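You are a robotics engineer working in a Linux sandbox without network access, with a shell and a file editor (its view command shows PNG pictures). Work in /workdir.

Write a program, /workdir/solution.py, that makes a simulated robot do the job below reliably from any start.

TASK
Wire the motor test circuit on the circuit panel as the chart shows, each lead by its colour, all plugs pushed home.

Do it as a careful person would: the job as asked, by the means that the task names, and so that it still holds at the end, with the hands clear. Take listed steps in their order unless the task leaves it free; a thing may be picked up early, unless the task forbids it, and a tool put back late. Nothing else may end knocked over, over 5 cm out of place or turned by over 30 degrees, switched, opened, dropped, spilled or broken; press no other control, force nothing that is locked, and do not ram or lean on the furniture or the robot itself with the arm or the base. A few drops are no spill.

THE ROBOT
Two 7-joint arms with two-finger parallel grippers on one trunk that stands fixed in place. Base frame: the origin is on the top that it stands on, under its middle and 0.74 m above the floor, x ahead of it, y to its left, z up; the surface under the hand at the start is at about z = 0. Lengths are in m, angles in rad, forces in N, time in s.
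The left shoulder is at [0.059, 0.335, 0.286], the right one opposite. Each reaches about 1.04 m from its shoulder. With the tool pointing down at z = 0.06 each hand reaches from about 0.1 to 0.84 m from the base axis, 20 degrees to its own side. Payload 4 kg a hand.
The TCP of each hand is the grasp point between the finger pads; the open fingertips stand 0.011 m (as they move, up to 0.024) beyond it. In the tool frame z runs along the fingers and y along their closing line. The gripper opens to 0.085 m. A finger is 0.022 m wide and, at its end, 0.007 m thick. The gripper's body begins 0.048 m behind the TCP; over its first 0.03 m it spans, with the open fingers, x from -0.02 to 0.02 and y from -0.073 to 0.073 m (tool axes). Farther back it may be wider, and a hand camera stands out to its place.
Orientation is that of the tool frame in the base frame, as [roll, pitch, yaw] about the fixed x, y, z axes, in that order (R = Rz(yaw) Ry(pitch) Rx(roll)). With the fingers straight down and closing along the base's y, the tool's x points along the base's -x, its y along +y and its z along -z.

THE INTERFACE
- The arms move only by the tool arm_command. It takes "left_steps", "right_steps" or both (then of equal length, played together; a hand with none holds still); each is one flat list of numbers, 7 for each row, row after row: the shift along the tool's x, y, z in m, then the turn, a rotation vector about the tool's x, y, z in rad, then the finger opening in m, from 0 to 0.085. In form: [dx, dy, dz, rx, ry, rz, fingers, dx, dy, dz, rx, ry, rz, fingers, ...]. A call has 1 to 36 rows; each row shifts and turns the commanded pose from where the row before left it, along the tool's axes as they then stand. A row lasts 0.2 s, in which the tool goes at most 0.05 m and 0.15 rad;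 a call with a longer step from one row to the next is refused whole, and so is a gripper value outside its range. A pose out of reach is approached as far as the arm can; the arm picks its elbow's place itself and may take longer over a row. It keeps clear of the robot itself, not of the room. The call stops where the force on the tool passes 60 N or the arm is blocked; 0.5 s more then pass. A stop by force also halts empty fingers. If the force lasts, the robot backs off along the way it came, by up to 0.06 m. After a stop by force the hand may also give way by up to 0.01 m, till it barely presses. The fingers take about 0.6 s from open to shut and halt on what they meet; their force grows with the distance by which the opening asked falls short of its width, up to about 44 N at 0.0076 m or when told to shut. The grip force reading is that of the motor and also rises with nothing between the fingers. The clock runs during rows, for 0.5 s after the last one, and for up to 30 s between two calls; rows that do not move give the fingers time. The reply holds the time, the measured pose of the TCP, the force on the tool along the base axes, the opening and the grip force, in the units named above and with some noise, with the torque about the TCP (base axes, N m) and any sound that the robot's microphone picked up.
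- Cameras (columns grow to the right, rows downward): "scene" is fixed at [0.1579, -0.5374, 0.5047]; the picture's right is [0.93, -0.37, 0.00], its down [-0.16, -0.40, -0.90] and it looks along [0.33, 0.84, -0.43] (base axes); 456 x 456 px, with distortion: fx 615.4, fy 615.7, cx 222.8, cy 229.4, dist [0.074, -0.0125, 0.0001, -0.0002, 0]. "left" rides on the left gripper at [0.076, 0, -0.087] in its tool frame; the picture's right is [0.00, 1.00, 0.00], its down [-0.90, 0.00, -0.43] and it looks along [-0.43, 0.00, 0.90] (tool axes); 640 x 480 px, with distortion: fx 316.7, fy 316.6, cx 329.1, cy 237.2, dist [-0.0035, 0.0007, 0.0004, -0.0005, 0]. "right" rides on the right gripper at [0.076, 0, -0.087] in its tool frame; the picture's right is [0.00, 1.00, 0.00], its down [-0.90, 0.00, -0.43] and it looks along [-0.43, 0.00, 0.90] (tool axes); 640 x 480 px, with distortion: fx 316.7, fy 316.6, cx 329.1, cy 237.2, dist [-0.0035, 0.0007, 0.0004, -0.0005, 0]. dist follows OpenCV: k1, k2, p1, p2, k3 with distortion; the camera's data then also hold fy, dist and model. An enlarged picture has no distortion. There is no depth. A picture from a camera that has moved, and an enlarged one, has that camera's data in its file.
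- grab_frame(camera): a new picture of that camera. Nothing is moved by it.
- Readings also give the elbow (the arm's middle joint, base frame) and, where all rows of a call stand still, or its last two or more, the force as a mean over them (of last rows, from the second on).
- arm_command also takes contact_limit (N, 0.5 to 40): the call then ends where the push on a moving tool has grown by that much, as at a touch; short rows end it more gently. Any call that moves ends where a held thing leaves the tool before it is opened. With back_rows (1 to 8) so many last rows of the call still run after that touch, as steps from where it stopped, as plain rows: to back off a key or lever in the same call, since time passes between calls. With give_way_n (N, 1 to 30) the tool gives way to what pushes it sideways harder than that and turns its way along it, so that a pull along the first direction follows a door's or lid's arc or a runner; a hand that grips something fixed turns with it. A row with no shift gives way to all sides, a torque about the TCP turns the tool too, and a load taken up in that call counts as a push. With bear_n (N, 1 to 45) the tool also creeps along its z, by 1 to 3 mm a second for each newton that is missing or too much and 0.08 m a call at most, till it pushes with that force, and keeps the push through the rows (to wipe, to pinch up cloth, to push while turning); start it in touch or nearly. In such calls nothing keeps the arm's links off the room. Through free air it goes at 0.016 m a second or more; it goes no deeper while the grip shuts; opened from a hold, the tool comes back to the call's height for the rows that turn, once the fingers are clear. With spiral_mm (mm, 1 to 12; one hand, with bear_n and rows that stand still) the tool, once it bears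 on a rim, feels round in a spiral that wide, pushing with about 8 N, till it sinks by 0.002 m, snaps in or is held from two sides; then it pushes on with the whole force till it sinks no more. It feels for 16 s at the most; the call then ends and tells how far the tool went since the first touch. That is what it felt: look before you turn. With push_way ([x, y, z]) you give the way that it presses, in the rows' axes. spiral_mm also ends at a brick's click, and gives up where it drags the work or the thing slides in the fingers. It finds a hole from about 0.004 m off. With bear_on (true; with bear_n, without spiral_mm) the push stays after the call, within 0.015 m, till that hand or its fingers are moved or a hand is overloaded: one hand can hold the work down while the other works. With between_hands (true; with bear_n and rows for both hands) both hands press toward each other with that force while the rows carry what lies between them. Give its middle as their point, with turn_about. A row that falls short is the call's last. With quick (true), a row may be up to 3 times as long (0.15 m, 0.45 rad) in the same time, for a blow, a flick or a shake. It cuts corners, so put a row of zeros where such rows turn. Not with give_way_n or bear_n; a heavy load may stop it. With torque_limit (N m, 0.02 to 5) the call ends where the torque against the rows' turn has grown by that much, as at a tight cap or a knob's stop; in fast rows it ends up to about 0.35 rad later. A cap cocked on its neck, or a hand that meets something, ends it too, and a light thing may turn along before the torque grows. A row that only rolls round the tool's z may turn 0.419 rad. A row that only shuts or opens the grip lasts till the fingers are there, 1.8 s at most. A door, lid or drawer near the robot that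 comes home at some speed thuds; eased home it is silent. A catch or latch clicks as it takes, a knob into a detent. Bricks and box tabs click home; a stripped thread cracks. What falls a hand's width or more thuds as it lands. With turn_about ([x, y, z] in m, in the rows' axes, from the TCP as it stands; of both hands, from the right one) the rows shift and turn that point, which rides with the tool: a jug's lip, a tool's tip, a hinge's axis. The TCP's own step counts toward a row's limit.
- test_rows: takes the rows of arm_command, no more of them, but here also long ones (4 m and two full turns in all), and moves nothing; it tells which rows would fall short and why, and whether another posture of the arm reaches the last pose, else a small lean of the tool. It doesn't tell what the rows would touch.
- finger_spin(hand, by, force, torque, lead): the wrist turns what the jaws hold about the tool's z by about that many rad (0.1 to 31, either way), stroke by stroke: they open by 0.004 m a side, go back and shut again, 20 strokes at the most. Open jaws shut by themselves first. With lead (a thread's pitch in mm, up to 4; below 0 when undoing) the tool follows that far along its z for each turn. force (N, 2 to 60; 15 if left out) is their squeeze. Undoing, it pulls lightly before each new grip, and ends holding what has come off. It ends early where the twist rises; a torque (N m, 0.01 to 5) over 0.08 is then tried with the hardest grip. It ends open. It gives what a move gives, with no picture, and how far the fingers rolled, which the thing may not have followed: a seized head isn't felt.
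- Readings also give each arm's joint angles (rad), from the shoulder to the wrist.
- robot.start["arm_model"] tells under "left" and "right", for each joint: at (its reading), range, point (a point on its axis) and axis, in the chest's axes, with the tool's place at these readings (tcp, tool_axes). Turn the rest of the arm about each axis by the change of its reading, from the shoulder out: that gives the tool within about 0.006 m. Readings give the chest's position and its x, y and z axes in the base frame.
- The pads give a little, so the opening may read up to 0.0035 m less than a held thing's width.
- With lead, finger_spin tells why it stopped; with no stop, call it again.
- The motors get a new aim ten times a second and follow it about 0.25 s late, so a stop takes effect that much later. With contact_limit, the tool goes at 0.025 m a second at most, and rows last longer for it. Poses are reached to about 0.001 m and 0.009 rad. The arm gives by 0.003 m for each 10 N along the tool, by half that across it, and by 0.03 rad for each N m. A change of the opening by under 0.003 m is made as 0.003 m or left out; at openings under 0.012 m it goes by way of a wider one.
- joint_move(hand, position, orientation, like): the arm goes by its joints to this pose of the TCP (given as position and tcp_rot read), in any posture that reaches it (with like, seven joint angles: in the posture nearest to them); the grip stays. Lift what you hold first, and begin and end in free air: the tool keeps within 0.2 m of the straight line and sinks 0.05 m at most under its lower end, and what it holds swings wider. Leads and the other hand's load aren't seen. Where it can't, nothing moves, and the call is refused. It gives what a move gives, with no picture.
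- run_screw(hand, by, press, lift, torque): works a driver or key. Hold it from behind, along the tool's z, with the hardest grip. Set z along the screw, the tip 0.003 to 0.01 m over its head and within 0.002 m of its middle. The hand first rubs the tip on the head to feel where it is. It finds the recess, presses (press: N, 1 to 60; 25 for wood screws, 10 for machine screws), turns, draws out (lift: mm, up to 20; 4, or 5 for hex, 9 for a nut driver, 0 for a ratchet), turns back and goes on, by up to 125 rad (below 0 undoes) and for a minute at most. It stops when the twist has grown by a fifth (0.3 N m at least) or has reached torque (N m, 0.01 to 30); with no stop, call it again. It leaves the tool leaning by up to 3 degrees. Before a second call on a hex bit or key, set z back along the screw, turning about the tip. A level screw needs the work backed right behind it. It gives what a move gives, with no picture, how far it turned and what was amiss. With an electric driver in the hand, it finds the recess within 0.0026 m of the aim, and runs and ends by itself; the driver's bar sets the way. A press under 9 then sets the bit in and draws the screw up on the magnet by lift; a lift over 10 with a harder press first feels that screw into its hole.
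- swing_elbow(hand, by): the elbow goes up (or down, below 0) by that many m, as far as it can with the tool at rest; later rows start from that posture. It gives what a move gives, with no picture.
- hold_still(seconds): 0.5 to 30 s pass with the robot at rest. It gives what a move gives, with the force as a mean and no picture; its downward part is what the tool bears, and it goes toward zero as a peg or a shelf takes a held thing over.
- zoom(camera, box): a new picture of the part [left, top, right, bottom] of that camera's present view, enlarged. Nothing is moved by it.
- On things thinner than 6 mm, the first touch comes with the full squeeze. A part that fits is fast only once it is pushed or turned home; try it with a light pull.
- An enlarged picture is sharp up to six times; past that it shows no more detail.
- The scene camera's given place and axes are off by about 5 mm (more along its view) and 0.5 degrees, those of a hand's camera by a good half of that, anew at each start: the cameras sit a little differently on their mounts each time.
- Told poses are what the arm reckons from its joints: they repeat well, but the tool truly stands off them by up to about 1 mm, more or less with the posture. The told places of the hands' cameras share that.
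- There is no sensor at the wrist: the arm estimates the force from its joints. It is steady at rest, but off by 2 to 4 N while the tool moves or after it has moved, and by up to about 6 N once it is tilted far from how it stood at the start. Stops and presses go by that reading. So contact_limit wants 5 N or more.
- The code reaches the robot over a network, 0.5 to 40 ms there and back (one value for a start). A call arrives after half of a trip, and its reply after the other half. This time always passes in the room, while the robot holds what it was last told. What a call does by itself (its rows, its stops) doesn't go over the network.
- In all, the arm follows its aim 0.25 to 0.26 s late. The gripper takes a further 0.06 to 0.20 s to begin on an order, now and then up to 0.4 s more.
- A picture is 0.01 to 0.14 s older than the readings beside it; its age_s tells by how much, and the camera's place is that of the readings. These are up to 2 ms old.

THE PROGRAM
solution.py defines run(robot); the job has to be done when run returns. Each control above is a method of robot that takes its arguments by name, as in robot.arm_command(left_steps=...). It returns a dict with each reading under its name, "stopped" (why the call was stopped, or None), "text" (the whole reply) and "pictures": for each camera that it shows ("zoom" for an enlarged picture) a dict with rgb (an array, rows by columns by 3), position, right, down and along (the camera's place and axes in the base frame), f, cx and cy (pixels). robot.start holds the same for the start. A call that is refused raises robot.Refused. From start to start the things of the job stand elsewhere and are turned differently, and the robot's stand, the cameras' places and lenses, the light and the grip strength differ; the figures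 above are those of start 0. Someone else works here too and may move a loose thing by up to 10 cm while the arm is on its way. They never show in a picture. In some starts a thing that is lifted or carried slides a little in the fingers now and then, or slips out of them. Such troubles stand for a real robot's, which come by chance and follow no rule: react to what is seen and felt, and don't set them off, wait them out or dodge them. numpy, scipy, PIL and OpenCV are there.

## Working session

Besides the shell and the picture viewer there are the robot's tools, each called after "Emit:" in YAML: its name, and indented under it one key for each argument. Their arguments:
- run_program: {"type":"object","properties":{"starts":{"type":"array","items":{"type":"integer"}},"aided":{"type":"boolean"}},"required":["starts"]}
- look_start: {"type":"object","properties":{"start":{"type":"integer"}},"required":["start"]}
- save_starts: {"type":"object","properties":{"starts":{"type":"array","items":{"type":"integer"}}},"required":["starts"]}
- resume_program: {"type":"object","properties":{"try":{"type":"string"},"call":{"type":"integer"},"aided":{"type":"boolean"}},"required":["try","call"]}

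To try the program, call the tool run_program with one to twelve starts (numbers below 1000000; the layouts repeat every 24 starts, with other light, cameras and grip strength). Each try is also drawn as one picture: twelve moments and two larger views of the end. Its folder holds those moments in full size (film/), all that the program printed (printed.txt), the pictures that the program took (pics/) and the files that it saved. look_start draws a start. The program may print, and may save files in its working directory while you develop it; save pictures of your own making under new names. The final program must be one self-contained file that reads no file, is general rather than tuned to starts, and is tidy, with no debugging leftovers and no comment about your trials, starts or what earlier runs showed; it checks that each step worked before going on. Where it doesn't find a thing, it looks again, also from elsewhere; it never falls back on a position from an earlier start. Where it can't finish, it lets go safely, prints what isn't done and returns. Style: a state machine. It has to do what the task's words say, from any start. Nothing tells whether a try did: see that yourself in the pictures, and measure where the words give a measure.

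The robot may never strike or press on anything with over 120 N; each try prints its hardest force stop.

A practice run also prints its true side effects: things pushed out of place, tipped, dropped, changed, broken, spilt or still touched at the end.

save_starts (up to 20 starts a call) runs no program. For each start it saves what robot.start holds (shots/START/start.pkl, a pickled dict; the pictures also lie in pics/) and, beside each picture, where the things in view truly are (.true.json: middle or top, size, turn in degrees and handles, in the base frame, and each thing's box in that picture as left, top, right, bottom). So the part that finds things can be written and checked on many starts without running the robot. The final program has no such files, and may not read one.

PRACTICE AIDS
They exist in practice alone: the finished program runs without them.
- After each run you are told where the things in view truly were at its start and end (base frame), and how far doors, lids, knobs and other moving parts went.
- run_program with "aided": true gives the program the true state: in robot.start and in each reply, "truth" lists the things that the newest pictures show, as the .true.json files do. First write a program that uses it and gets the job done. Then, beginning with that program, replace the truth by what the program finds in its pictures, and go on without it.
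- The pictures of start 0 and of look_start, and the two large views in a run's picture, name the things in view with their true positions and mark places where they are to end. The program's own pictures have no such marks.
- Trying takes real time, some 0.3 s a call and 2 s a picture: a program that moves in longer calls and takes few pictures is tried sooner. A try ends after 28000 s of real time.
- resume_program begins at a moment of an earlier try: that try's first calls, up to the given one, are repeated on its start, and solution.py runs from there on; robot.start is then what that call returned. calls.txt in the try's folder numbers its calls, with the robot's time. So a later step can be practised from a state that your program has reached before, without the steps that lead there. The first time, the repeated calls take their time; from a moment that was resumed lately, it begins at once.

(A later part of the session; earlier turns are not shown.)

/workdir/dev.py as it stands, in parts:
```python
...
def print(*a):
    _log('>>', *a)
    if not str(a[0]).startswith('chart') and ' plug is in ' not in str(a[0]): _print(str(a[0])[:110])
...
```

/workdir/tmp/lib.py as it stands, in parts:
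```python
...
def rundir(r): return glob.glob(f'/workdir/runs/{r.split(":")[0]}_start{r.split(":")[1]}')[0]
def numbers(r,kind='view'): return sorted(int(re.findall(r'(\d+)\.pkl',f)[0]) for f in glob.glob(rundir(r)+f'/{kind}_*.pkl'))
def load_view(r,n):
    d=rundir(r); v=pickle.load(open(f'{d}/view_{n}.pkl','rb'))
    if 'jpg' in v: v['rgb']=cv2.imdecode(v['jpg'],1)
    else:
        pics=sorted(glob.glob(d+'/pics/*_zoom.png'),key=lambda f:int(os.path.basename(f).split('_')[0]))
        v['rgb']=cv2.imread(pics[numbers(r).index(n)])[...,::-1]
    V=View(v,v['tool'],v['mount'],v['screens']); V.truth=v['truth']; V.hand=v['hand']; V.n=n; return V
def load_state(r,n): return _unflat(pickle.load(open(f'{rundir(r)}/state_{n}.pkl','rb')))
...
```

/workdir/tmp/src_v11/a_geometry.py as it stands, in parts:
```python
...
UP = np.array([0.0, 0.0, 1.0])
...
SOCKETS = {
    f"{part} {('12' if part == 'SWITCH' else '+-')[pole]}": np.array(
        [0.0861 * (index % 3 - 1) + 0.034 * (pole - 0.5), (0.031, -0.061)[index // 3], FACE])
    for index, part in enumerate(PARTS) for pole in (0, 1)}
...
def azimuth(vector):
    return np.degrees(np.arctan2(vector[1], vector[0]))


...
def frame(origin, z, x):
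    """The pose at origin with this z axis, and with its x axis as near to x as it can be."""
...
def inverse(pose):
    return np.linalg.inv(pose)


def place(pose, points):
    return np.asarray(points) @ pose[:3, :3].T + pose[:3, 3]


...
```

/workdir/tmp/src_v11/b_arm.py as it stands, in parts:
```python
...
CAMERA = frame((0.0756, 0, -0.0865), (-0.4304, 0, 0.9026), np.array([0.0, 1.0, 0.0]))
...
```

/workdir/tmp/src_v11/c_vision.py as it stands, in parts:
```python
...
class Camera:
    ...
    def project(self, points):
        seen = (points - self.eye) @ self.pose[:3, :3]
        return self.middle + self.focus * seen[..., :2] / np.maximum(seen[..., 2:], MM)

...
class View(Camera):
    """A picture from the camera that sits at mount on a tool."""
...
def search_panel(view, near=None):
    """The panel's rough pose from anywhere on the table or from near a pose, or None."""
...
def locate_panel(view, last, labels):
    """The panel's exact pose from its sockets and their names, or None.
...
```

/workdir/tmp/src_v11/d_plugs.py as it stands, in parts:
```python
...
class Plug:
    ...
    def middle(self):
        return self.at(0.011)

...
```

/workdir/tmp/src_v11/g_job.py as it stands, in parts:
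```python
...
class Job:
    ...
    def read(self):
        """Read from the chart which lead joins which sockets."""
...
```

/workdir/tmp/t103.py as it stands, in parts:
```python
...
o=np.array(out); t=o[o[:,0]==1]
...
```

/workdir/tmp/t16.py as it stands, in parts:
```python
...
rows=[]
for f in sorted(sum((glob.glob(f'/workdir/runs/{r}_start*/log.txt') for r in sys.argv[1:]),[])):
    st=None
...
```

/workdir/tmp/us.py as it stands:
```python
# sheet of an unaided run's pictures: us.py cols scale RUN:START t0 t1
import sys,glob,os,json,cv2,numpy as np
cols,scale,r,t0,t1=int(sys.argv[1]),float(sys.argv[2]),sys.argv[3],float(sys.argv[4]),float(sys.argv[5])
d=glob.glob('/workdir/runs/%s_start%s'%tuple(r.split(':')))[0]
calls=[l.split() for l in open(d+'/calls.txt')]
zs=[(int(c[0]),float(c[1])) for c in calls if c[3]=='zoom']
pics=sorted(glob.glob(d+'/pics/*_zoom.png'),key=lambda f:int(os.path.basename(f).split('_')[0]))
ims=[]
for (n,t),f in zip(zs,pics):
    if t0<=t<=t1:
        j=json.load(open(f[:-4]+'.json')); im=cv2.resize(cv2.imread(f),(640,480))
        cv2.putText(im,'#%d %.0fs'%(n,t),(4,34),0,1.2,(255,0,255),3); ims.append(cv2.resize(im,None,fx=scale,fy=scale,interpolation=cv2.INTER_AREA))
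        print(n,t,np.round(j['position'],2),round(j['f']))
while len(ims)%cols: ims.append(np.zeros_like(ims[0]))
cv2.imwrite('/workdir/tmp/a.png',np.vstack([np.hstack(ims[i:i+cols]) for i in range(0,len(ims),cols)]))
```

```bash
cd /workdir; sed -n '235,367p' src/c_vision.py; grep -n "PANEL_FACE\|PANEL_BOX\|PART_BOXES\|CHART_FACE =" src/b_arm.py | head; sed -n '/^def standing_height/,/^def /p' src/d_plugs.py
```

```text
SOCKET_POINTS = np.array(list(SOCKETS.values()))
DOT_POINTS = DRAWING_MIDDLE + DRAWING_SCALE * SOCKET_POINTS * (1, 1, 0)


def turned(pose, degrees):
    return [pose @ on_table(0, 0, np.radians(each)) for each in degrees]


def search_panel(view, near=None):
    """The panel's rough pose from anywhere on the table or from near a pose, or None."""
    if near is None:
        _, near = PANEL_PATTERN.search(view, turned(on_table(0.3, 0.05, -np.pi / 2), range(-60, 61, 5)),
                                       (0.4, 0.33))
    match, pose = PANEL_PATTERN.search(view, turned(near, np.arange(-3, 3.1, 1)), 0.021)
    return pose if match > 0.4 else None


def panel_collars(view, pose):
    return find_discs(view, pose, SOCKET_POINTS, COLLAR)


LABEL_POINTS = np.array([(x + shift, y, FACE) for x in PART_PLACES[:3, 0] for y in (0.012, -0.080)
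                         for shift in (-0.014, 0, 0.014)])
LABEL_STEP = 0.5 * MM


def label_points(pose, middle, margin=0):
    """A grid over a piece of a name on the panel, wider by a margin of so many steps."""
    return place(pose, middle + LABEL_STEP * grid(*(np.arange(-n - margin, n + margin + 1) for n in (18, 12))))


def photograph_labels(views, pose):
    """Pieces of the names on the panel, each from the view that shows it best."""
    patches = []
    for middle in LABEL_POINTS:
        points = label_points(pose, middle)
        view = min(views, key=lambda each: each.pixel_size(place(pose, middle)).item() - each.shows(points).mean())
        patches.append(view.sample(view.whiteness, points))
    return patches


def find_labels(view, pose, patches, reach=24):
    """Where those pieces are in the picture, within so many steps of their places; NaN if unsure."""
    found = np.full((len(LABEL_POINTS), 2), np.nan)
    for index, (middle, patch) in enumerate(zip(LABEL_POINTS, patches)):
        if not view.shows(place(pose, middle)[None])[0]:
            continue
        blur = 0.5 * view.pixel_size(place(pose, middle)).item() / LABEL_STEP
        match = cv2.matchTemplate(view.sample(view.whiteness, label_points(pose, middle, reach)),
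                                  cv2.GaussianBlur(patch, (0, 0), blur), cv2.TM_CCOEFF_NORMED)
        if match[1:-1, 1:-1].max() > 0.8:
            spot = middle + LABEL_STEP * (peak(match) - (reach, reach, 0))
            found[index] = view.project(place(pose, spot))
    return found


def locate_panel(view, last, labels):
    """The panel's exact pose from its sockets and their names, or None.

    It is looked for where it was last, then round about there, then anywhere.
    """
    for search in (lambda: last, lambda: PANEL_PATTERN.search(view, turned(last, range(-24, 25, 3)), 0.075)[1],
                   lambda: search_panel(view)):
        if (pose := search()) is None:
            break
        rough = fit_pose(view, pose, LABEL_POINTS, find_labels(view, pose, labels))
        pose = pose if rough is None else rough
        pixels = np.vstack([panel_collars(view, pose), find_labels(view, pose, labels, 4)])
        if (pose := fit_pose(view, pose, np.vstack([SOCKET_POINTS, LABEL_POINTS]), pixels)) is not None:
            return pose
    return None


def search_chart(view):
    """The chart's rough pose, or None."""
    poses = [on_table(0, 0, np.radians(yaw)) @ motion((0, offset, 0))
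             for yaw in range(-110, -69, 5) for offset in np.arange(0.34, 0.66, 0.012)]
    _, near = CHART_PATTERN.search(view, poses, (0.45, 0.003))
    poses = [pose @ motion((0, offset, 0)) for pose in turned(near, np.arange(-4, 4.1, 1))
             for offset in np.arange(-0.012, 0.0121, 0.003)]
    match, pose = CHART_PATTERN.search(view, poses, (0.021, 0.003))
    return pose if match > 0.35 else None


def read_chart(view, chart):
    """For each lead's colour the names of its two sockets, or None.

    A socket in use is drawn as a dot of the lead's colour with a light ring round it.
    """
    face = chart @ CHART_FACE
    circle = np.array([heading(a) for a in range(0, 360, 15)])
    spots = grid(*[np.arange(-0.005, 0.0051, 0.0005)] * 2).reshape(-1, 1, 3)
    tints = {colour: view.tint(colour) for colour in COLOURS}
    wiring = {colour: [] for colour in COLOURS}
    for name, dot in zip(SOCKETS, DOT_POINTS):
        if not view.shows(place(face, dot + 0.007 * circle)).all():
            return None
        core, ring, rim, card = (view.sample(view.whiteness, place(face, dot + spots + radius * circle))
                                 for radius in (0.003, 0.0054, 0.0071, 0.0095))
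        best = (card - rim - core).mean(1).argmax()
        if np.median(ring[best] - core[best]) > 0.2 * np.median(card[best]):
            inside = place(face, dot + spots[best] + 0.002 * circle)[None]
            amounts = {colour: view.sample(tint, inside).mean() for colour, tint in tints.items()}
            colour = max(amounts, key=amounts.get)
            if amounts[colour] < 0.4:
                return None
            wiring[colour].append(name)
    return wiring if all(len(ends) == 2 for ends in wiring.values()) else None


def calibrate(sightings, panel):
    """The hands' camera mounts and the panel's pose from (hand, view, collar pixels) sightings.

    Each view may stand a little off its told place. The last result is the typical miss.
    """
    spreads = np.r_[np.tile(np.repeat([0.004, 0.008], 3), 2), np.ones(3), np.full(3 * len(sightings), 0.7 * MM)]

    def unpack(x):
        mounts = {hand: CAMERA @ motion(*x[6 * i:6 * i + 6].reshape(2, 3)) for i, hand in enumerate(OTHER)}
        return mounts, panel @ on_table(*x[12:15])

    def misses(x):
        mounts, pose = unpack(x)
        out = [x / spreads]
        for (hand, view, pixels), offset in zip(sightings, x[15:].reshape(-1, 3)):
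            view.pose, good = shifted(view.tool, offset) @ mounts[hand], ~np.isnan(pixels[:, 0])
            points = place(pose, SOCKET_POINTS[good])
            out.append(((view.project(points) - pixels[good]) * view.pixel_size(points)[:, None]).ravel() / 1e-4)
        return np.concatenate(out)

    fit = least_squares(misses, np.zeros(len(spreads)), loss="soft_l1", f_scale=2, x_scale=0.003)
    return (*unpack(fit.x), 1e-4 * np.median(np.abs(fit.fun[len(spreads):])))
153:PANEL_BOX = np.array([[[*-PANEL_HALF, -0.1], [*PANEL_HALF, FACE]]])
155:PART_BOXES = np.array([[(x - a, y - b, 0), (x + a, y + b, FACE + height)] for x, y, a, b, height in MM * np.array(
158:CHART_FACE = motion(turn=(CHART_SLOPE, 0, 0))
159:PANEL_FACE = motion(FACE * UP)
175:        boxes = ((self.panel, np.eye(4), PANEL_BOX - 0.002 * UP),
188:            distance = np.minimum(distance, box_distance(local, PANEL_BOX))
189:            distance = np.minimum(distance, box_distance(local, PART_BOXES) - 0.0015)
def standing_height(view, colour, socket):
    """How far an upright plug in a socket is from home and how well it matches; NaN if the place is hidden."""
    aside = unit(np.cross(view.eye - socket, UP))
    heights, shifts = grid(np.arange(-0.002, PIN, MM / 2), np.arange(-2, 2.1, 0.5) * MM).reshape(-1, 3).T[:2]
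    matcher = Matcher([view], colour, Plug(socket + MM * UP, -UP), MM)
    if not matcher.parts:
        return np.nan, np.nan
    fronts = socket + np.outer(heights, UP) + np.outer(shifts, aside)
    scores = matcher(fronts, np.tile(-UP, (len(fronts), 1)))[0] - 10 * np.abs(heights)
    return heights[scores.argmax()], scores.max()


def cord_across(views, socket):
```

```bash
cd /workdir; export OMP_NUM_THREADS=1 OPENBLAS_NUM_THREADS=1; cat > tmp/up.py <<'E'
# panel pose in each wide picture of an unaided run: up.py RUN:START t0 t1
exec(open('/workdir/tmp/lib.py').read())
def upics(r):
    d=rundir(r); calls=[l.split() for l in open(d+'/calls.txt')]
    zs=[(int(c[0]),float(c[1])) for c in calls if c[3]=='zoom']
    pics=sorted(glob.glob(d+'/pics/*_zoom.png'),key=lambda f:int(os.path.basename(f).split('_')[0]))
    return [(n,t,f) for (n,t),f in zip(zs,pics)]
def uview(f):
    j=json.load(open(f[:-4]+'.json')); j['rgb']=cv2.imread(f)[...,::-1]
    pose=frame(j['position'],j['along'],np.array(j['right'])); return View(j,pose@inverse(CAMERA),CAMERA,[])
if __name__=='__main__':
  for n,t,f in upics(sys.argv[1]):
    if float(sys.argv[2])<=t<=float(sys.argv[3]):
        v=uview(f)
        if v.focus>1100: continue
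        p=search_panel(v)
        if p is not None: print(n,t,(p[:2,3]*1000).round(),round(azimuth(p[:3,0])),'tool',v.tool[:3,3].round(2))
E
python tmp/up.py 048:328 0 1400 > tmp/o1.txt & python tmp/up.py 048:335 0 1400 > tmp/o2.txt; wait; awk '{k=int($3==""?0:0)}1' tmp/o1.txt | awk 'NR%4==0 || $2>780 && $2<1000'; echo; awk 'NR%3==0' tmp/o2.txt; cat runs/048_start335/printed.txt
```

```text
11 17.8 [256. 179.] -76 tool [0.2  0.14 0.21]
28 68.0 [250. 180.] -77 tool [0.36 0.56 0.36]
95 200.7 [250. 180.] -77 tool [0.41 0.48 0.35]
173 339.9 [252. 181.] -76 tool [0.41 0.48 0.35]
273 521.3 [253. 178.] -76 tool [0.28 0.16 0.15]
365 686.8 [211. 192.] -66 tool [0.2  0.48 0.34]
433 800.2 [212. 189.] -66 tool [0.09 0.42 0.35]
434 800.3 [212. 189.] -65 tool [0.09 0.42 0.35]
435 800.4 [208. 197.] -66 tool [0.23 0.04 0.21]
447 818.0 [291. 241.] -80 tool [0.47 0.49 0.29]
494 896.8 [354. 261.] -90 tool [0.21 0.24 0.2 ]
507 917.0 [348. 264.] -90 tool [0.24 0.4  0.15]
524 936.6 [354. 258.] -89 tool [0.23 0.46 0.29]
525 936.7 [354. 261.] -89 tool [0.23 0.46 0.29]
526 936.8 [351. 264.] -90 tool [0.26 0.08 0.27]
542 973.3 [351. 261.] -90 tool [0.23 0.2  0.31]
543 973.5 [351. 261.] -90 tool [0.23 0.2  0.31]
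544 973.5 [351. 258.] -90 tool [ 0.33 -0.03  0.26]
549 991.6 [351. 255.] -90 tool [0.26 0.55 0.28]
550 991.7 [351. 258.] -89 tool [0.26 0.55 0.28]
551 991.8 [351. 264.] -90 tool [0.35 0.35 0.22]
652 1193.6 [351. 264.] -90 tool [0.29 0.28 0.15]

9 14.2 [261. -99.] -89 tool [ 0.25 -0.16  0.27]
16 32.1 [261. -99.] -88 tool [ 0.18 -0.1   0.21]
91 187.3 [261. -99.] -89 tool [ 0.21 -0.17  0.15]
201 383.1 [ 235. -112.] -78 tool [0.41 0.19 0.35]
251 480.9 [ 237. -112.] -77 tool [0.41 0.18 0.35]
305 564.3 [ 238. -115.] -79 tool [ 0.28 -0.12  0.15]
362 679.2 [ 234. -113.] -78 tool [ 0.26 -0.04  0.15]
442 813.7 [ 246. -111.] -81 tool [ 0.08 -0.12  0.18]
482 872.7 [ 249. -110.] -81 tool [ 0.22 -0.08  0.2 ]
chart: red BATTERY + to SWITCH 2; yellow SWITCH 1 to METER +; green BATTERY - to MOTOR -; blue METER - to MOTOR +
blue plug is in METER -
blue plug is in MOTOR +
yellow plug is in SWITCH 1
yellow plug is in METER +
red plug is in BATTERY +
red plug is in SWITCH 2
green plug is in BATTERY -
green plug is in MOTOR -
done: all plugs are home
```

```bash
cd /workdir; tail -3 runs/048_start335/calls.txt; python tmp/us.py 6 0.48 048:335 800 1000 | tr '\n' ';'
```

```text
483 872.8 s zoom
484 873.8 s arm_command
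485 874.8 s arm_command
442 813.7 [ 0.06 -0.19  0.27] 502;443 813.9 [ 0.06 -0.19  0.27] 1895;444 814.0 [ 0.06 -0.19  0.27] 1887;445 814.0 [ 0.06 -0.19  0.27] 1895;446 814.1 [ 0.06 -0.19  0.27] 1892;447 814.2 [ 0.06 -0.19  0.27] 1895;448 814.3 [ 0.06 -0.19  0.27] 1892;449 814.4 [ 0.06 -0.19  0.27] 1893;450 814.5 [ 0.06 -0.19  0.27] 1883;455 836.1 [0.13 0.02 0.28] 618;456 836.3 [0.13 0.02 0.28] 1892;457 836.4 [0.13 0.02 0.28] 1893;458 836.5 [0.13 0.02 0.28] 1890;459 836.6 [0.13 0.02 0.28] 1893;460 836.6 [0.13 0.02 0.28] 1883;461 836.7 [0.13 0.02 0.28] 1892;462 836.8 [0.13 0.02 0.28] 1887;463 836.9 [0.13 0.02 0.28] 1893;467 850.9 [ 0.29 -0.3   0.24] 678;468 851.0 [ 0.3  -0.3   0.24] 1773;469 851.1 [ 0.3  -0.3   0.24] 1892;470 851.2 [ 0.3  -0.3   0.24] 1897;471 851.3 [ 0.3  -0.3   0.24] 1893;474 857.4 [0.22 0.09 0.25] 655;475 857.6 [0.22 0.09 0.25] 1893;476 857.7 [0.22 0.09 0.25] 1800;477 857.8 [0.22 0.09 0.25] 1892;482 872.7 [ 0.12 -0.12  0.24] 414;483 872.8 [ 0.12 -0.12  0.24] 1823;
```

View /workdir/tmp/a.png

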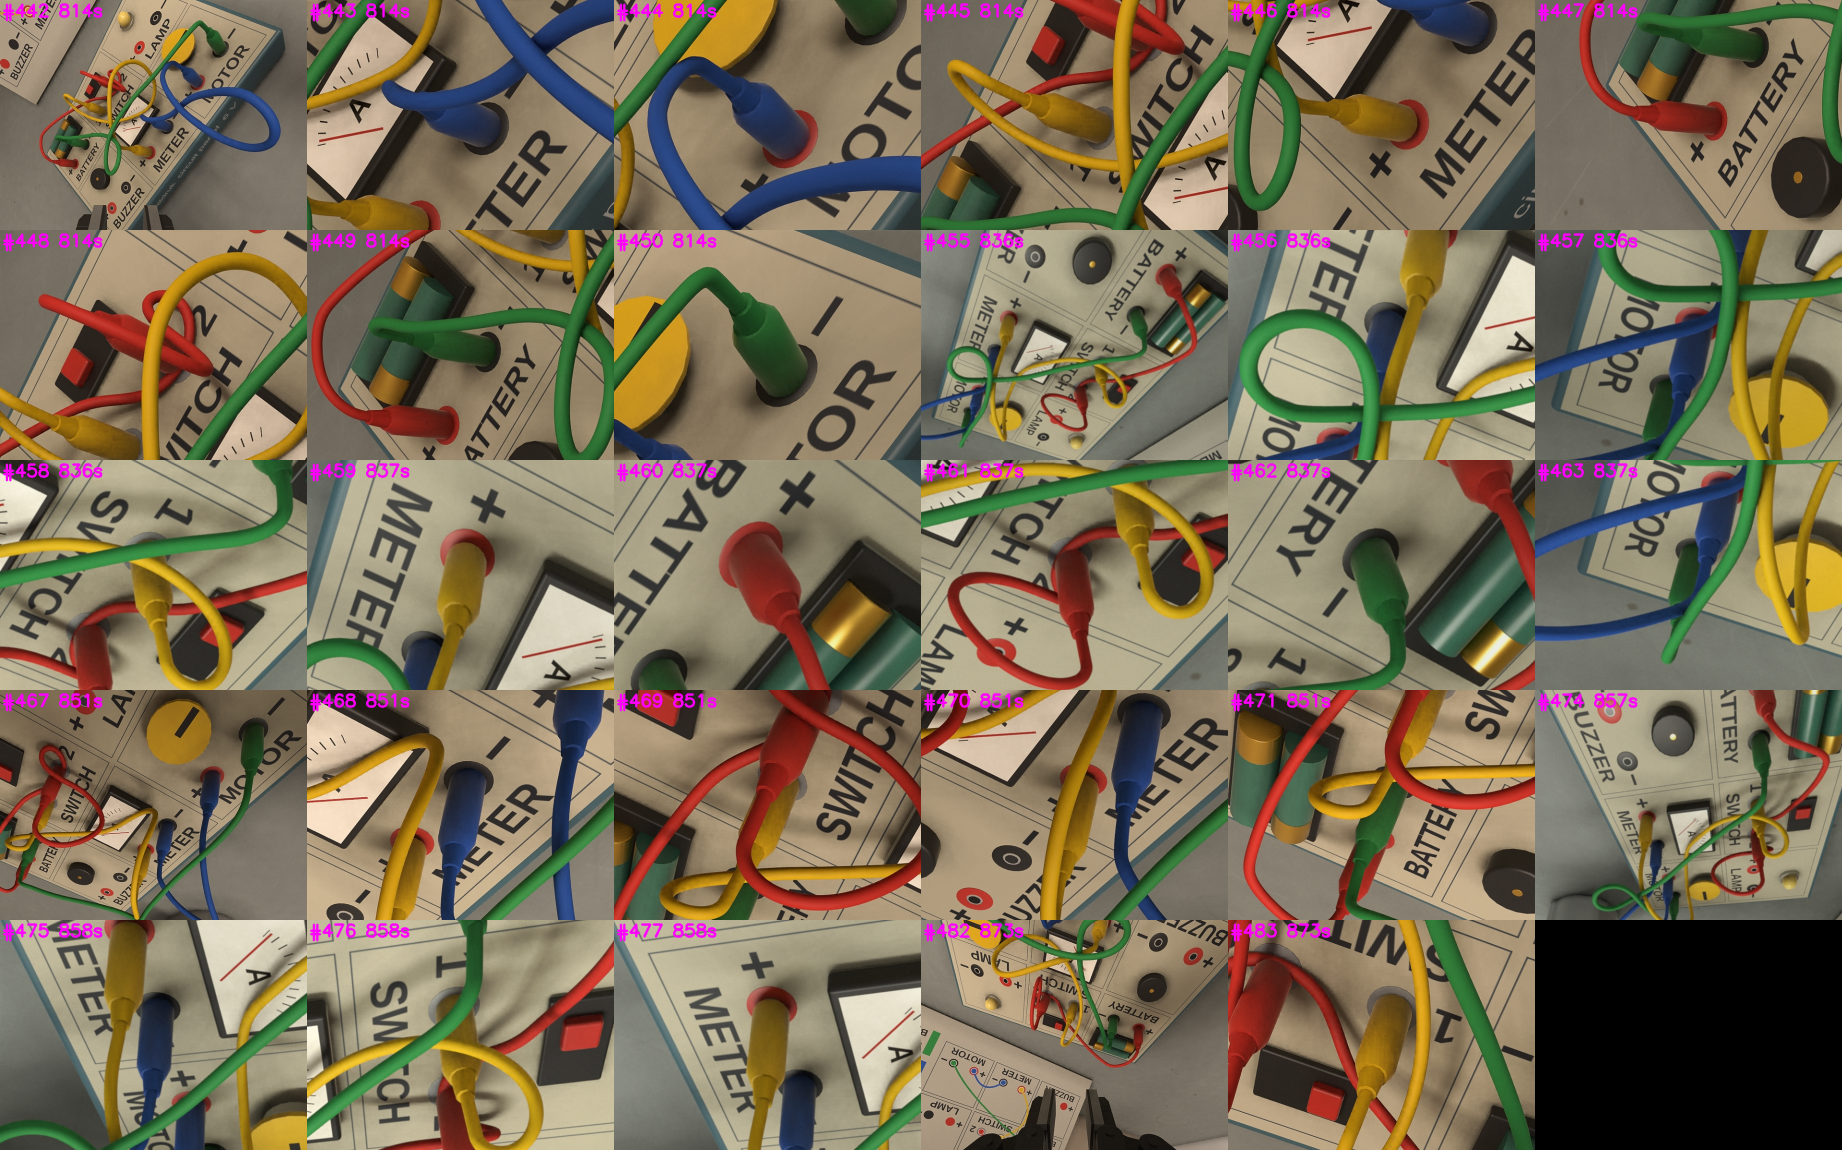

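```bash
cd /workdir; awk '$2>290 && $2<630' runs/048_start335/calls.txt | awk '{printf "%s:%s%s ", $1,$2,($4=="zoom"?"z":($4=="arm_command"?"":$4))}'; echo; python tmp/us.py 7 0.4 048:335 290 630 > /dev/null
```

```text
147:291.6 148:293.1 149:296.0 150:300.6 151:300.6z 152:300.6z 153:305.2 154:305.2z 155:307.1 156:307.1z 157:308.6 158:312.1 159:313.8 160:315.8 161:315.8z 162:317.7 163:317.7z 164:319.2 165:322.6 166:324.3 167:325.6 168:328.4 169:330.1 170:333.1 171:333.1z 172:333.1z 173:335.1 174:336.8 175:337.7 176:338.9 177:340.0 178:341.7 179:345.7 180:345.7z 181:353.3 182:353.3z 183:353.4z 184:355.2 185:356.2 186:358.1 187:358.1z 188:358.2z 189:360.8 190:362.9 191:365.0 192:367.9 193:370.1 194:371.2 195:373.3 196:374.9 197:377.4 198:378.6 199:382.7 200:382.7z 201:383.1z 202:383.1z 203:392.1 204:392.1z 205:395.6 206:397.4 207:398.5 208:401.2 209:407.3 210:409.2 211:410.3 212:410.4z 213:410.4z 214:412.2 215:414.1 216:417.0 217:417.0z 218:417.1z 219:418.7 220:420.5 221:421.4 222:422.7 223:423.9 224:425.6 225:430.2 226:430.2z 227:438.2 228:439.3 229:440.2 230:440.3z 231:440.3z 232:442.2 233:443.2 234:445.1 235:445.1z 236:445.1z 237:447.7 238:449.9 239:452.0 240:454.9 241:457.1 242:458.2 243:460.5 244:462.1 245:470.1 246:471.2 247:474.7 248:479.5 249:479.5z 250:480.2z 251:480.9z 252:481.0z 253:489.8 254:491.7 255:491.7z 256:493.9 257:495.8 258:495.9z 259:499.4 260:501.3 261:502.6 262:505.4 263:507.2 264:509.1 265:509.1z 266:509.2z 267:510.9 268:512.6 269:513.5 270:514.7 271:515.8 272:517.5 273:522.8 274:522.8z 275:527.2 276:527.2z 277:527.3z 278:527.9z 279:529.7 280:530.6 281:532.6 282:532.6z 283:532.6z 284:535.1 285:536.8 286:538.5 287:541.7 288:543.0 289:544.5 290:544.5z 291:545.7 292:545.7z 293:545.8z 294:547.7 295:548.6 296:550.5 297:550.6z 298:550.6z 299:553.0 300:554.7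 301:556.5 302:560.1 303:561.4 304:564.2 305:564.3z 306:571.1 307:571.1z 308:571.2z 309:573.5 310:574.5 311:576.0 312:577.1 313:578.1 314:579.7 315:580.9 316:581.8 317:583.7 318:583.7z 319:583.8z 320:586.4 321:588.5 322:590.7 323:593.6 324:595.7 325:596.9 326:599.2 327:600.7 328:605.8 329:609.5 330:609.5z 331:609.6z 332:618.2 333:620.5 334:620.5z 335:624.0 336:625.9 337:627.1 338:629.8 
```

View /workdir/tmp/a.png

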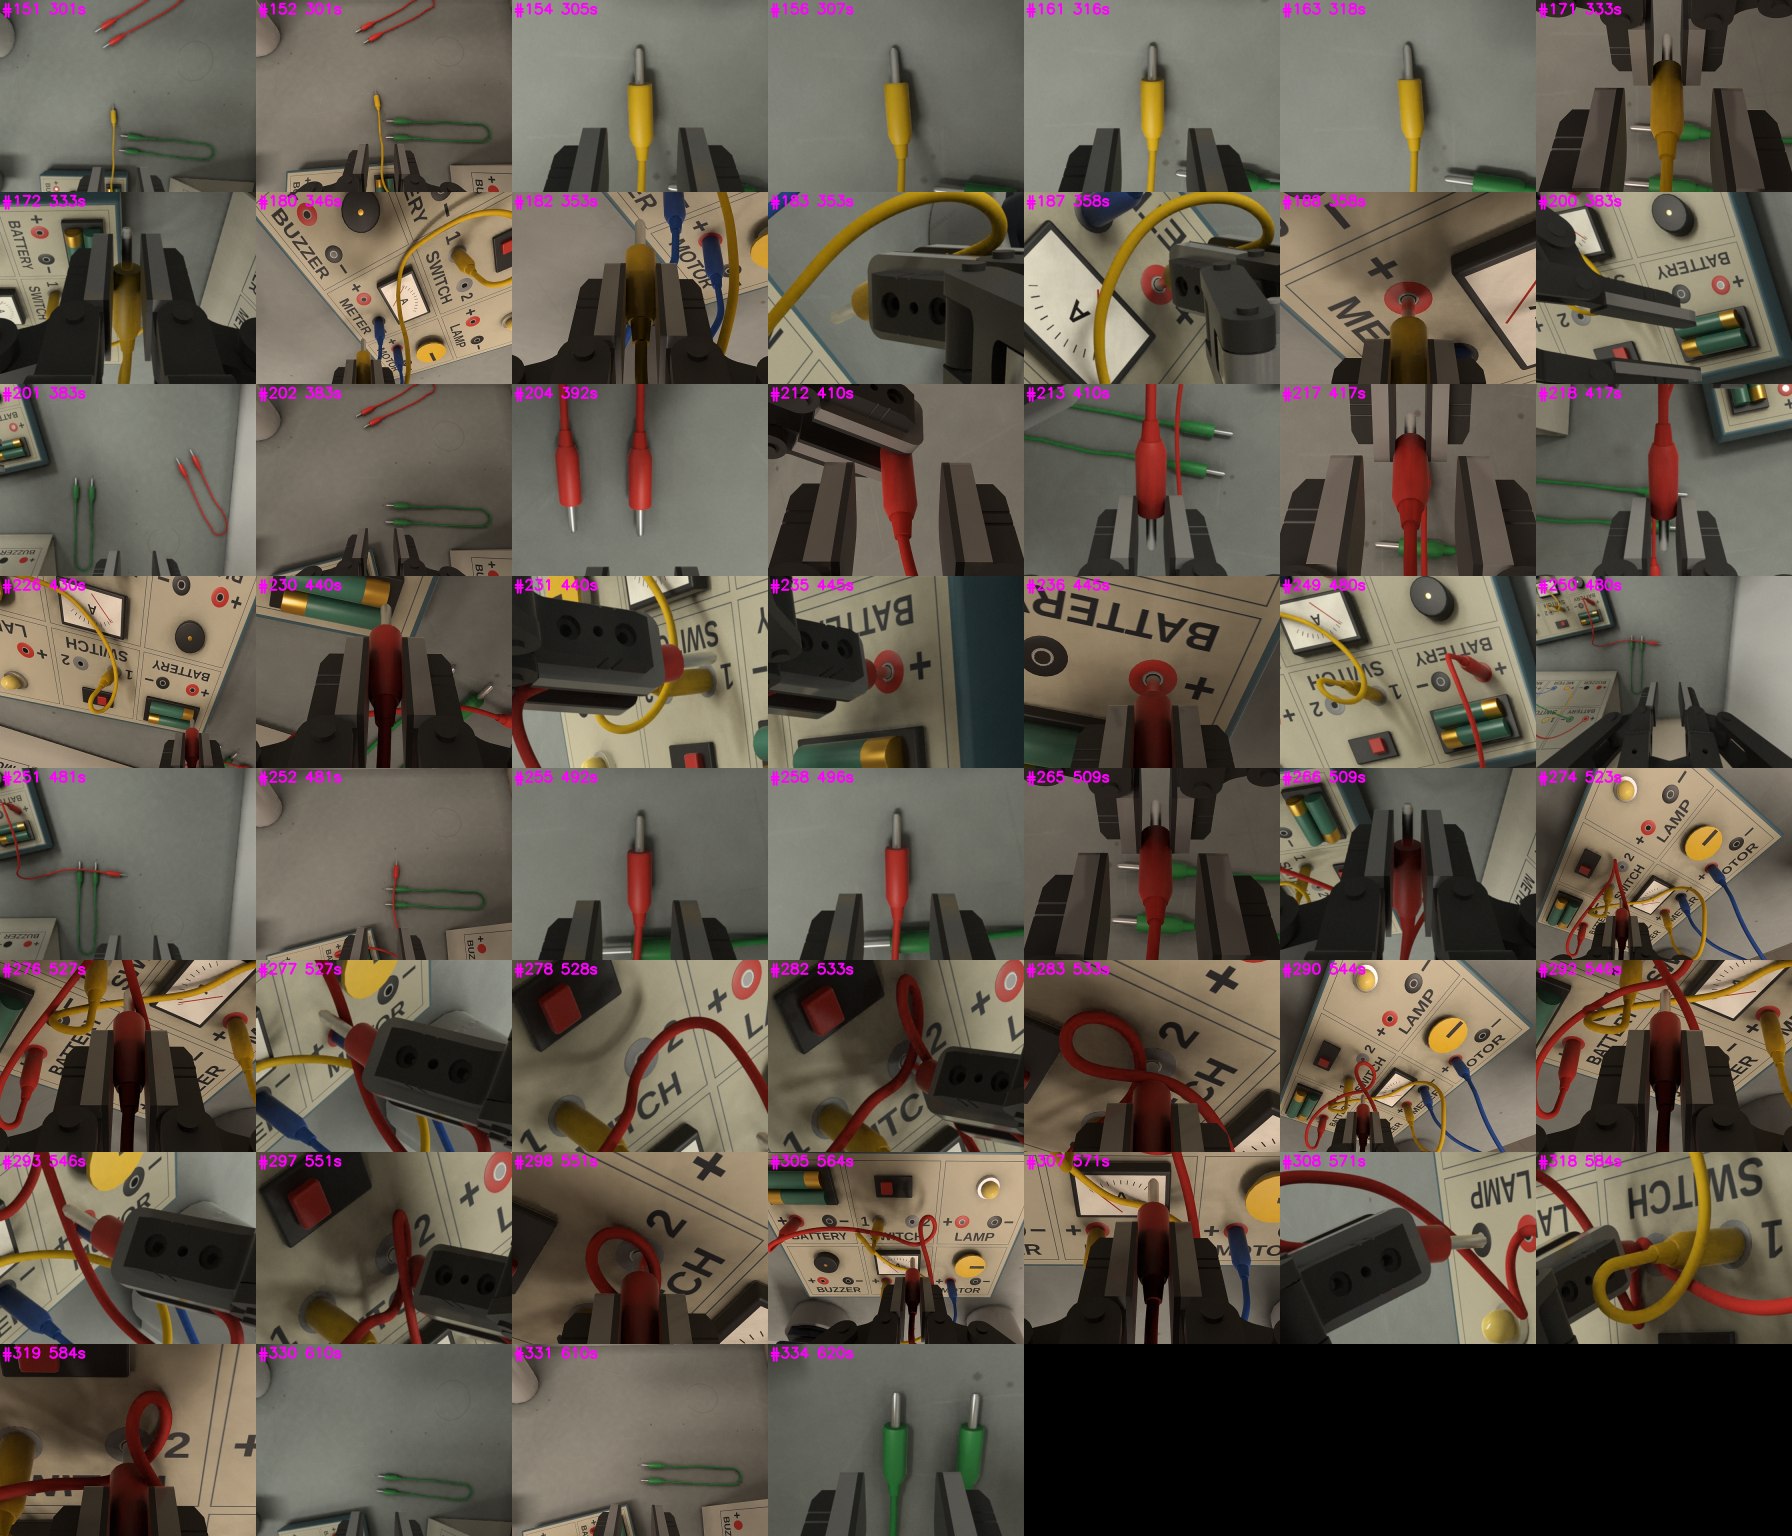

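```bash
cd /workdir; sed -n '1,150p' src/d_plugs.py; sed -n '/^def cord_across/,$p' src/d_plugs.py; ls runs | sed 's/_start.*//' | sort | uniq -c | tail -22 | tr '\n' ';'
```

```text
# ---------------------------------------------------------------- finding plugs

@dataclass
class Plug:
    """The middle of a sleeve's front face, the way its pin points, and how well it matched."""
    front: np.ndarray
    axis: np.ndarray
    match: float = 1.0

    def at(self, behind):
        return self.front - np.multiply.outer(behind, self.axis)

    @property
    def middle(self):
        return self.at(0.011)

    @property
    def ends(self):
        return self.at(np.array([-PIN, PLUG_BODY]))

    def offset(self, other):
        """How far the ends of two plugs are apart, at the most."""
        return np.linalg.norm(self.ends - other.ends, axis=1).max()

    def moved(self, pose):
        return Plug(place(pose, self.front), pose[:3, :3] @ self.axis, self.match)


# A plug's outline as (distance behind the front face, radius), and its front rim as cosines.
PROFILE = MM * np.array([(2, 5.5), (5, 5.5), (8, 5.5), (12, 5.5), (16, 5.5), (20, 5.5), (24, 5.0),
                         (26, 4.6), (29.5, 3.1), (32, 2.9), (35, 2.6), (39, 1.7)])
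RIM = np.array([-0.75, -0.65, -0.55, 0.55, 0.65, 0.75])
ON_SLEEVE = np.r_[np.tile(PROFILE[:, 0] < 0.025, 2), np.ones(len(RIM))]


def outline(eye, fronts, axes, reach):
    """For many plugs, points by reach inside and outside their outline, and which of them count."""
    sight = unit(fronts - 0.011 * axes - eye)
    along = (axes * sight).sum(-1, keepdims=True)
    side, onward = unit(np.cross(axes, sight) + 1e-9), unit(axes - along * sight + 1e-9)
    bulge = np.cross(axes, side) * np.where(along < 0, -1, 1)
    fronts, axes, side, onward, bulge = (each[:, None] for each in (fronts, axes, side, onward, bulge))
    behind, radius = np.tile(PROFILE, (2, 1)).T
    outward = side * np.repeat([1, -1], len(PROFILE))[:, None]
    flank = fronts - behind[:, None] * axes + radius[:, None] * outward
    rim = fronts + SLEEVE / 2 * (RIM[:, None] * side + np.sqrt(1 - RIM ** 2)[:, None] * bulge)
    flank_step = outward * np.minimum(reach, radius)[:, None]
    edge = np.concatenate([flank, rim], 1)
    step = np.concatenate([flank_step, np.broadcast_to(reach * onward, rim.shape)], 1)
    covered = np.sqrt((SLEEVE / 2) ** 2 - radius ** 2 + 1e-12) * np.abs(along)
    clear = (behind < 0.027) | ((behind - 0.023) * np.sqrt(1 - along ** 2) > covered)
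    return edge - step, edge + step, np.concatenate([clear, np.ones(rim.shape[:2], bool)], 1)


class Matcher:
    """Tells how well plugs near a given one match each view, at a sharpness in metres.

    The first view is trusted; the others may be out of line with it by a slack. Where another
    lead crosses a plug, that tells neither for nor against it.
    """

    def __init__(self, views, colour, near, sharpness, whole=False):
        self.parts = []
        for view in views:
            size = view.pixel_size(near.middle).item()
            reach = max(sharpness, 1.3 * size)
            inner, _, clear = outline(view.eye, near.front[None], near.axis[None], reach)
            if whole:
                weights = np.full(clear.shape[1], view.shows(near.at(np.array([-0.005, 0.03]))).all())
            else:
                weights = (clear & view.shows(inner))[0]
            if (weights * ON_SLEEVE).sum() > 5:
                skew = np.cross(view.eye - near.middle, views[0].eye - near.middle)
                tint = view.tint(colour, 0.55 * reach / size, close=size < 0.3 * MM)
                self.parts.append((view, tint, view.foreign(colour), reach, weights / weights.sum(),
                                   skew / (np.linalg.norm(skew) + 1e-6)))

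    def __call__(self, fronts, axes, slack=0.0):
        scores = []
        for view, tint, foreign, reach, weights, skew in self.parts:
            inner, outer, _ = outline(view.eye, fronts + slack * skew, axes, reach)
            inner, outer, covered = view.sample(tint, inner), view.sample(tint, outer), view.sample(foreign, inner)
            score = inner - outer - 0.7 * ON_SLEEVE * (1 - inner)
            scores.append((score + np.minimum(1.3 * covered, 1) * (0.1 - score)) @ weights)
        return np.array(scores)


def fit_plug(views, colour, plug, stages, bias=None, flat=False):
    """The plug near the given one that matches best; its match is that of the worst view.

    Each stage is a sharpness with a spread of place and of direction. A flat plug keeps its height.
    """
    slack = 0.0
    for sharpness, shift, turn in stages:
        matcher = Matcher(views, colour, plug, sharpness)
        if not matcher.parts:
            return Plug(plug.front, plug.axis, 0.0)
        ways = frame(plug.middle, plug.axis, UP)[:3, :3].T * [[not flat], [1], [1]]

        def unpack(x):
            axes = unit(plug.axis + x[:, 3:5] @ ways[:2])
            return plug.middle + x[:, :3] @ ways + 0.011 * axes, axes, x[:, 5:]

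        def score(x):
            fronts, axes, slacks = unpack(x)
            total = matcher(fronts, axes, slacks).mean(0) - 0.02 * (slacks[:, 0] / 0.0025) ** 4
            return total + (bias(fronts, axes) if bias else 0)

        best = climb(score, [0] * 5 + [slack], [shift] * 3 + [turn] * 2 + [0.7 * MM])
        fronts, axes, slacks = unpack(best[None])
        plug, slack = Plug(fronts[0], axes[0], matcher(fronts, axes, slacks).min()), best[5]
    return plug


def refit_plug(views, colour, expected, jaw_line, lenient):
    """A held plug that should be as expected but may have slid, or None if the views don't show it.

    A poor match, or, if lenient, one view alone, can only confirm that the plug has stayed.
    """
    def is_sure(plug):
        return plug.match > 0.55 and len(Matcher(views, colour, plug, MM).parts) == len(views)

    def has_stayed(plug, within=0.003):
        return plug.offset(expected) < within

    def bias(fronts, axes):
        slid = np.linalg.norm(fronts - expected.front, axis=1) / 0.002
        turned = np.linalg.norm(axes - expected.axis, axis=1) / 0.08
        return -0.02 * (np.log1p(slid ** 2) + np.log1p(turned ** 2)) - 10 * (axes @ jaw_line) ** 2

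    first = fit_plug(views, colour, expected, STAGES, bias)
    if first.match > 0.45 and has_stayed(first):
        return first
    grip = expected.at(0.012)
    starts = (Plug(grip + 0.012 * axis, axis)
              for axis in (rotate(expected.axis, jaw_line, turn) for turn in (0, -20, 20, -40, 40)))
    fits = [fit_plug(views, colour, start, ((0.003, 0.005, 0.2), *STAGES), bias) for start in starts]
    if sure := list(filter(is_sure, [first, *fits])):
        return max(sure, key=lambda plug: plug.match)
    if first.match > 0.25 and has_stayed(first):
        return first
    if first.match > 0.12 and has_stayed(first, 0.006) and fit_plug(views[:1], colour, first, STAGES[1:]).match > 0.65:
        return first
    for view in views if lenient else ():
        plug = fit_plug([view], colour, expected, STAGES[1:], bias)
        if plug.match > 0.45 and has_stayed(plug):
            return plug
    return None


def cord_across(views, socket):
    """The level way and the distance from a socket to a cord that lies across it in all these views, or None."""
    ways, distances = np.repeat(LIES[:24], 8, axis=0), np.tile(np.arange(8) * MM, 24)
    beside = np.multiply.outer(MM * np.r_[-13:-8, 9:14], np.cross(ways, UP))
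    points = socket + 0.002 * UP + distances[:, None] * ways + beside
    scores = np.min([[view.sample(view.tint(colour), points).reshape(2, 5, -1).mean(1).min(0) for colour in COLOURS]
                     for view in views], axis=0).max(0)
    return (ways[scores.argmax()], distances[scores.argmax()]) if scores.max() > 0.45 else None


def cord_at_pin(views, plug):
    """The level way and the distance from an upright plug's pin to a cord under its sleeve, or None.

    Arcs of many bends and slopes, low over the panel, are tried in all views.
    """
    turn, distance, height, bend, slope = np.array(list(itertools.product(
        range(24), (0.003, 0.0045, 0.006), np.arange(0.002, 0.009, 0.002), (-70, -35, 0, 35), (-0.4, 0, 0.4)))).T
    ways, along = LIES[turn.astype(int)], np.arange(-14, 15, 2)[:, None, None] * MM
    arcs = (plug.front * (1, 1, 0) + (distance[:, None] + bend[:, None] * along ** 2 / 2) * ways
            + along * np.cross(ways, UP) + (FACE + np.maximum(height[:, None] + slope[:, None] * along, 0.002)) * UP)
    scores = []
    for view in views:
        off_sleeve = segment_distance(view.project(arcs), *view.project(plug.at(np.array([0.001, PLUG_BODY]))))
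        seen = view.shows(arcs) & (off_sleeve * view.pixel_size(plug.front) > SLEEVE / 2 + MM)
        scores.append([(view.sample(view.tint(colour), arcs) * seen).sum(0) / np.maximum(seen.sum(0), 9)
                       for colour in COLOURS])
    scores = np.min(scores, axis=0).max(0)
    return (ways[scores.argmax()], distance[scores.argmax()]) if scores.max() > 0.8 else None


def free_side(view, plug):
    """The level way from a plug away from another that lies close beside it, or None if none does."""
    aside = unit(np.cross(plug.axis, UP))
    tint = np.max([view.tint(colour) for colour in COLOURS], axis=0)
    line = plug.at(np.arange(-8, 23, 2) * MM)[:, None]
    covered = [max((view.sample(tint, line + np.outer(sign * np.arange(near, near + 11) * MM, aside)).mean(1)
                    > 0.62).mean() for near in (8, 13)) for sign in (1, -1)]
    return aside * np.sign(covered[1] - covered[0]) if max(covered) > 0.3 else None


def lifts(room, fronts, axes):
    """How far the front and the back of a sleeve, and the tip of the pin, are off the ground."""
    lift = room.ground_distance(np.stack([fronts, fronts - 0.022 * axes, fronts + (PIN - 0.002) * axes]))
    lift[:2] -= SLEEVE / 2 * np.sqrt(1 - np.minimum(axes[:, 2] ** 2, 1))
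    lift[2] -= 0.002
    return lift


def resting(room):
    """A bias toward plugs that lie on the table or the panel, and against those sunk into them."""
    def bias(fronts, axes):
        lift = lifts(room, fronts, axes)
        return (-0.02 * np.tanh(np.abs(lift[:2]) / 0.005)).sum(0) + 20 * np.minimum(lift + MM, 0).sum(0)
    return bias


def settled(plug, view, colour, room):
    """A plug that all but lies flat, set flat; any other, kept out of the ground."""
    lift = lifts(room, plug.front[None], plug.axis[None])[:, 0]
    sight = unit(view.eye - plug.middle)
    for ground in (0, FACE):
        height = ground + SLEEVE / 2 - plug.middle[2]
        if np.abs(lift[:2]).max() < 0.003 and abs(plug.axis[2]) < 0.14 and abs(height) < 0.003:
            axis = across(plug.axis, UP)
            flat = Plug(plug.middle + height * sight / sight[2] + 0.011 * axis, axis)
            flat = fit_plug([view], colour, flat, STAGES[1:], flat=True)
            return Plug(flat.front, flat.axis, plug.match)
    return Plug(plug.front - min(lift.min(), 0) * sight, plug.axis, plug.match)


def blobs(view, colour):
    """The pixels of patches of a colour that are too thick for a cord."""
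    points = grid(np.arange(0.02, 0.76, 0.0015), np.arange(-0.6, 0.82, 0.0015)) + SLEEVE / 2 * UP
    size = view.pixel_size(view.at_height(view.middle, 0)).item()
    flat = view.sample(view.tint(colour, min(0.6 * MM / size, 3)), points)
    flat = cv2.GaussianBlur(cv2.erode(flat, cv2.getStructuringElement(cv2.MORPH_ELLIPSE, (5, 5))), (0, 0), 1.5)
    peaks = (flat > 0.25) & (flat >= cv2.dilate(flat, np.ones((7, 7))))
    pixels = view.project(points[peaks][np.argsort(-flat[peaks])])
    return pixels[view.shows(view.at_height(pixels, FACE + 0.006))][:24]


def in_stereo(views, plug):
    sights = [view.eye - plug.middle for view in views if view.shows(plug.at(np.array([0, 0.022]))).all()]
    return any(angle_between(a, b) > 12 for a, b in itertools.combinations(sights, 2))


LIES = np.array([heading(a, down) for down in (0, -25, 25, 55) for a in range(0, 360, 15)])
HEIGHTS = SLEEVE / 2 + np.arange(0, 0.076, 0.005)
STAGES = ((0.002, 0.003, 0.15), (0.0007, 0.001, 0.05))


def plug_at(pixel, view, views, colour, room):
    """The plug that explains a blob: one that the views agree on, else one flat on the table."""
    bias = resting(room)
    for used, heights, lies, flat in ((views, HEIGHTS, LIES, False), ([view], HEIGHTS[:1], LIES[:24], True)):
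        best = 0.0, None
        axes = np.repeat(lies, 9, axis=0)
        offsets = np.resize([(along, aside) for along in (5, 11, 17) for aside in (-4, 0, 4)], (len(axes), 2))
        offsets = MM * (offsets[:, :1] * axes + offsets[:, 1:] * unit(np.cross(axes, UP)))
        for middle in view.at_height(pixel, heights[:, None]):
            near = Plug(middle + 0.011 * heading(0), heading(0))
            others = [each for each in used if each is not view and each.shows(middle[None])[0]]
            if room.ground_distance(middle[None])[0] < 0.002 or not view.shows(middle[None])[0]:
                continue
            if not flat and all(each.sample(each.tint(colour), middle[None, None]) < 0.4 for each in others):
                continue
            matcher = Matcher(used, colour, near, 0.0025, whole=True)
            if matcher.parts:
                scores = matcher(middle + offsets, axes).mean(0) + bias(middle + offsets, axes)
                if scores.max() > best[0]:
                    best = scores.max(), Plug(middle + offsets[scores.argmax()], axes[scores.argmax()])
        if best[1]:
            plug = fit_plug(used, colour, best[1], STAGES, bias, flat)
            on_chart = plug.middle[2] > 0.015 and room.chart_distance(plug.middle[None])[0] < 0.012
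            matches = plug.match > (0.26 if plug.middle[2] < 0.012 else 0.36)
            if matches and (flat or in_stereo(views, plug)) and not on_chart:
                plug.match -= 0.2 * flat
                return settled(plug, view, colour, room)
    return None


def find_plugs(views, colour, room, known=(), near=None):
    """The loose plugs of a colour, the best match first; known ones are left out.

    With near, a plug, only those are looked for that the first view shows close to it.
    """
    found = []
    for view in views[:1] if near else views:
        for pixel in blobs(view, colour):
            if near and np.linalg.norm(view.at_height(pixel, near.middle[2]) - near.middle) > 0.025:
                continue
            if all(segment_distance(pixel, *view.project(plug.at(np.array([0, 0.03]))))
                   > 0.005 / view.pixel_size(plug.middle) for plug in [*known, *found]):
                found += filter(None, [plug_at(pixel, view, views, colour, room)])
    found.sort(key=lambda plug: -plug.match)
    return [plug for index, plug in enumerate(found)
            if all(np.linalg.norm(plug.middle - other.middle) > 0.009 for other in [*known, *found[:index]])]


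def find_again(views, colour, room, known, seen):
    """A plug that was seen before, measured anew with the first view, a close one; or None."""
    plug = max((fit_plug(views, colour, seen, stages, resting(room))
                for stages in (STAGES, ((0.003, 0.005, 0.3), *STAGES), ((0.003, 0.005, 0.8), *STAGES))),
               key=lambda each: each.match)
    if plug.match > 0.3 and np.linalg.norm(plug.middle - seen.middle) < 0.012:
        return settled(plug, views[0], colour, room)
    return min(find_plugs(views, colour, room, known, seen), default=None,
               key=lambda each: np.linalg.norm(each.ends - seen.ends))
      6 027;      1 028;      1 029;      1 030;      8 031;      8 032;      1 033;     12 034;      1 035;      1 036;      1 037;     12 038;      2 039;     12 040;      1 041;      1 042;      1 043;      1 044;     12 045;     12 046;     12 047;     12 048;
```

```bash
cd /workdir; export OMP_NUM_THREADS=1 OPENBLAS_NUM_THREADS=1; cat > tmp/h1.py <<'E'
# dataset of inspect close-ups from dev runs
exec(open('/workdir/tmp/lib.py').read())
W={'red':('BATTERY +','SWITCH 2'),'yellow':('SWITCH 1','METER +'),'blue':('METER -','MOTOR +'),'green':('BATTERY -','MOTOR -')}
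out=[]
for d in sorted(sum((glob.glob(f'runs/{r}_start*') for r in sys.argv[2:]),[])):
    r=os.path.basename(d).replace('_start',':'); S=numbers(r,'state'); V=numbers(r)
    for a,b in zip(S,S[1:]+[9999]):
        s=load_state(r,a)
        if s['state']!='inspect': continue
        room=s['job']['room']; panel=room.panel; ok=False
        for n in V:
            if not a<n<=b: continue
            v=load_view(r,n)
            if v.focus<1400:
                p=locate_panel(v,panel,room.labels); ok=p is not None
                if ok: panel=p; wide=n
                continue
            if not ok: continue
            name=min(SOCKETS,key=lambda k:np.linalg.norm(v.project(place(panel,SOCKETS[k])+0.0095*UP)-(320,240)))
            col=[c for c in W if name in W[c]]
            if not col: continue
            sock=place(panel,SOCKETS[name])
            T=[t for t in v.truth or [] if t['name']==col[0]+' plug' and np.linalg.norm(np.array(t['centre'][:2])-sock[:2])<0.005]
            out.append(dict(r=r,n=n,wide=wide,name=name,colour=col[0],panel=panel,z=T[0]['centre'][2] if T else None,
                 pic=dict(rgb=v.rgb.astype(np.uint8),f=v.focus,cx=v.middle[0],cy=v.middle[1]),pose=v.pose,screens=v.screens))
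pickle.dump(out,open(sys.argv[1],'wb')); print(len(out))
import collections; print(collections.Counter(None if o['z'] is None else round(o['z'],4) for o in out))
E
python tmp/h1.py tmp/H1.pkl 045 038 034 & python tmp/h1.py tmp/H2.pkl 046 040; wait
```

```text
298
Counter({0.05: 290, 0.052: 3, 0.051: 3, None: 2})
407
Counter({0.05: 381, None: 15, 0.051: 8, 0.052: 2, 0.053: 1})
```

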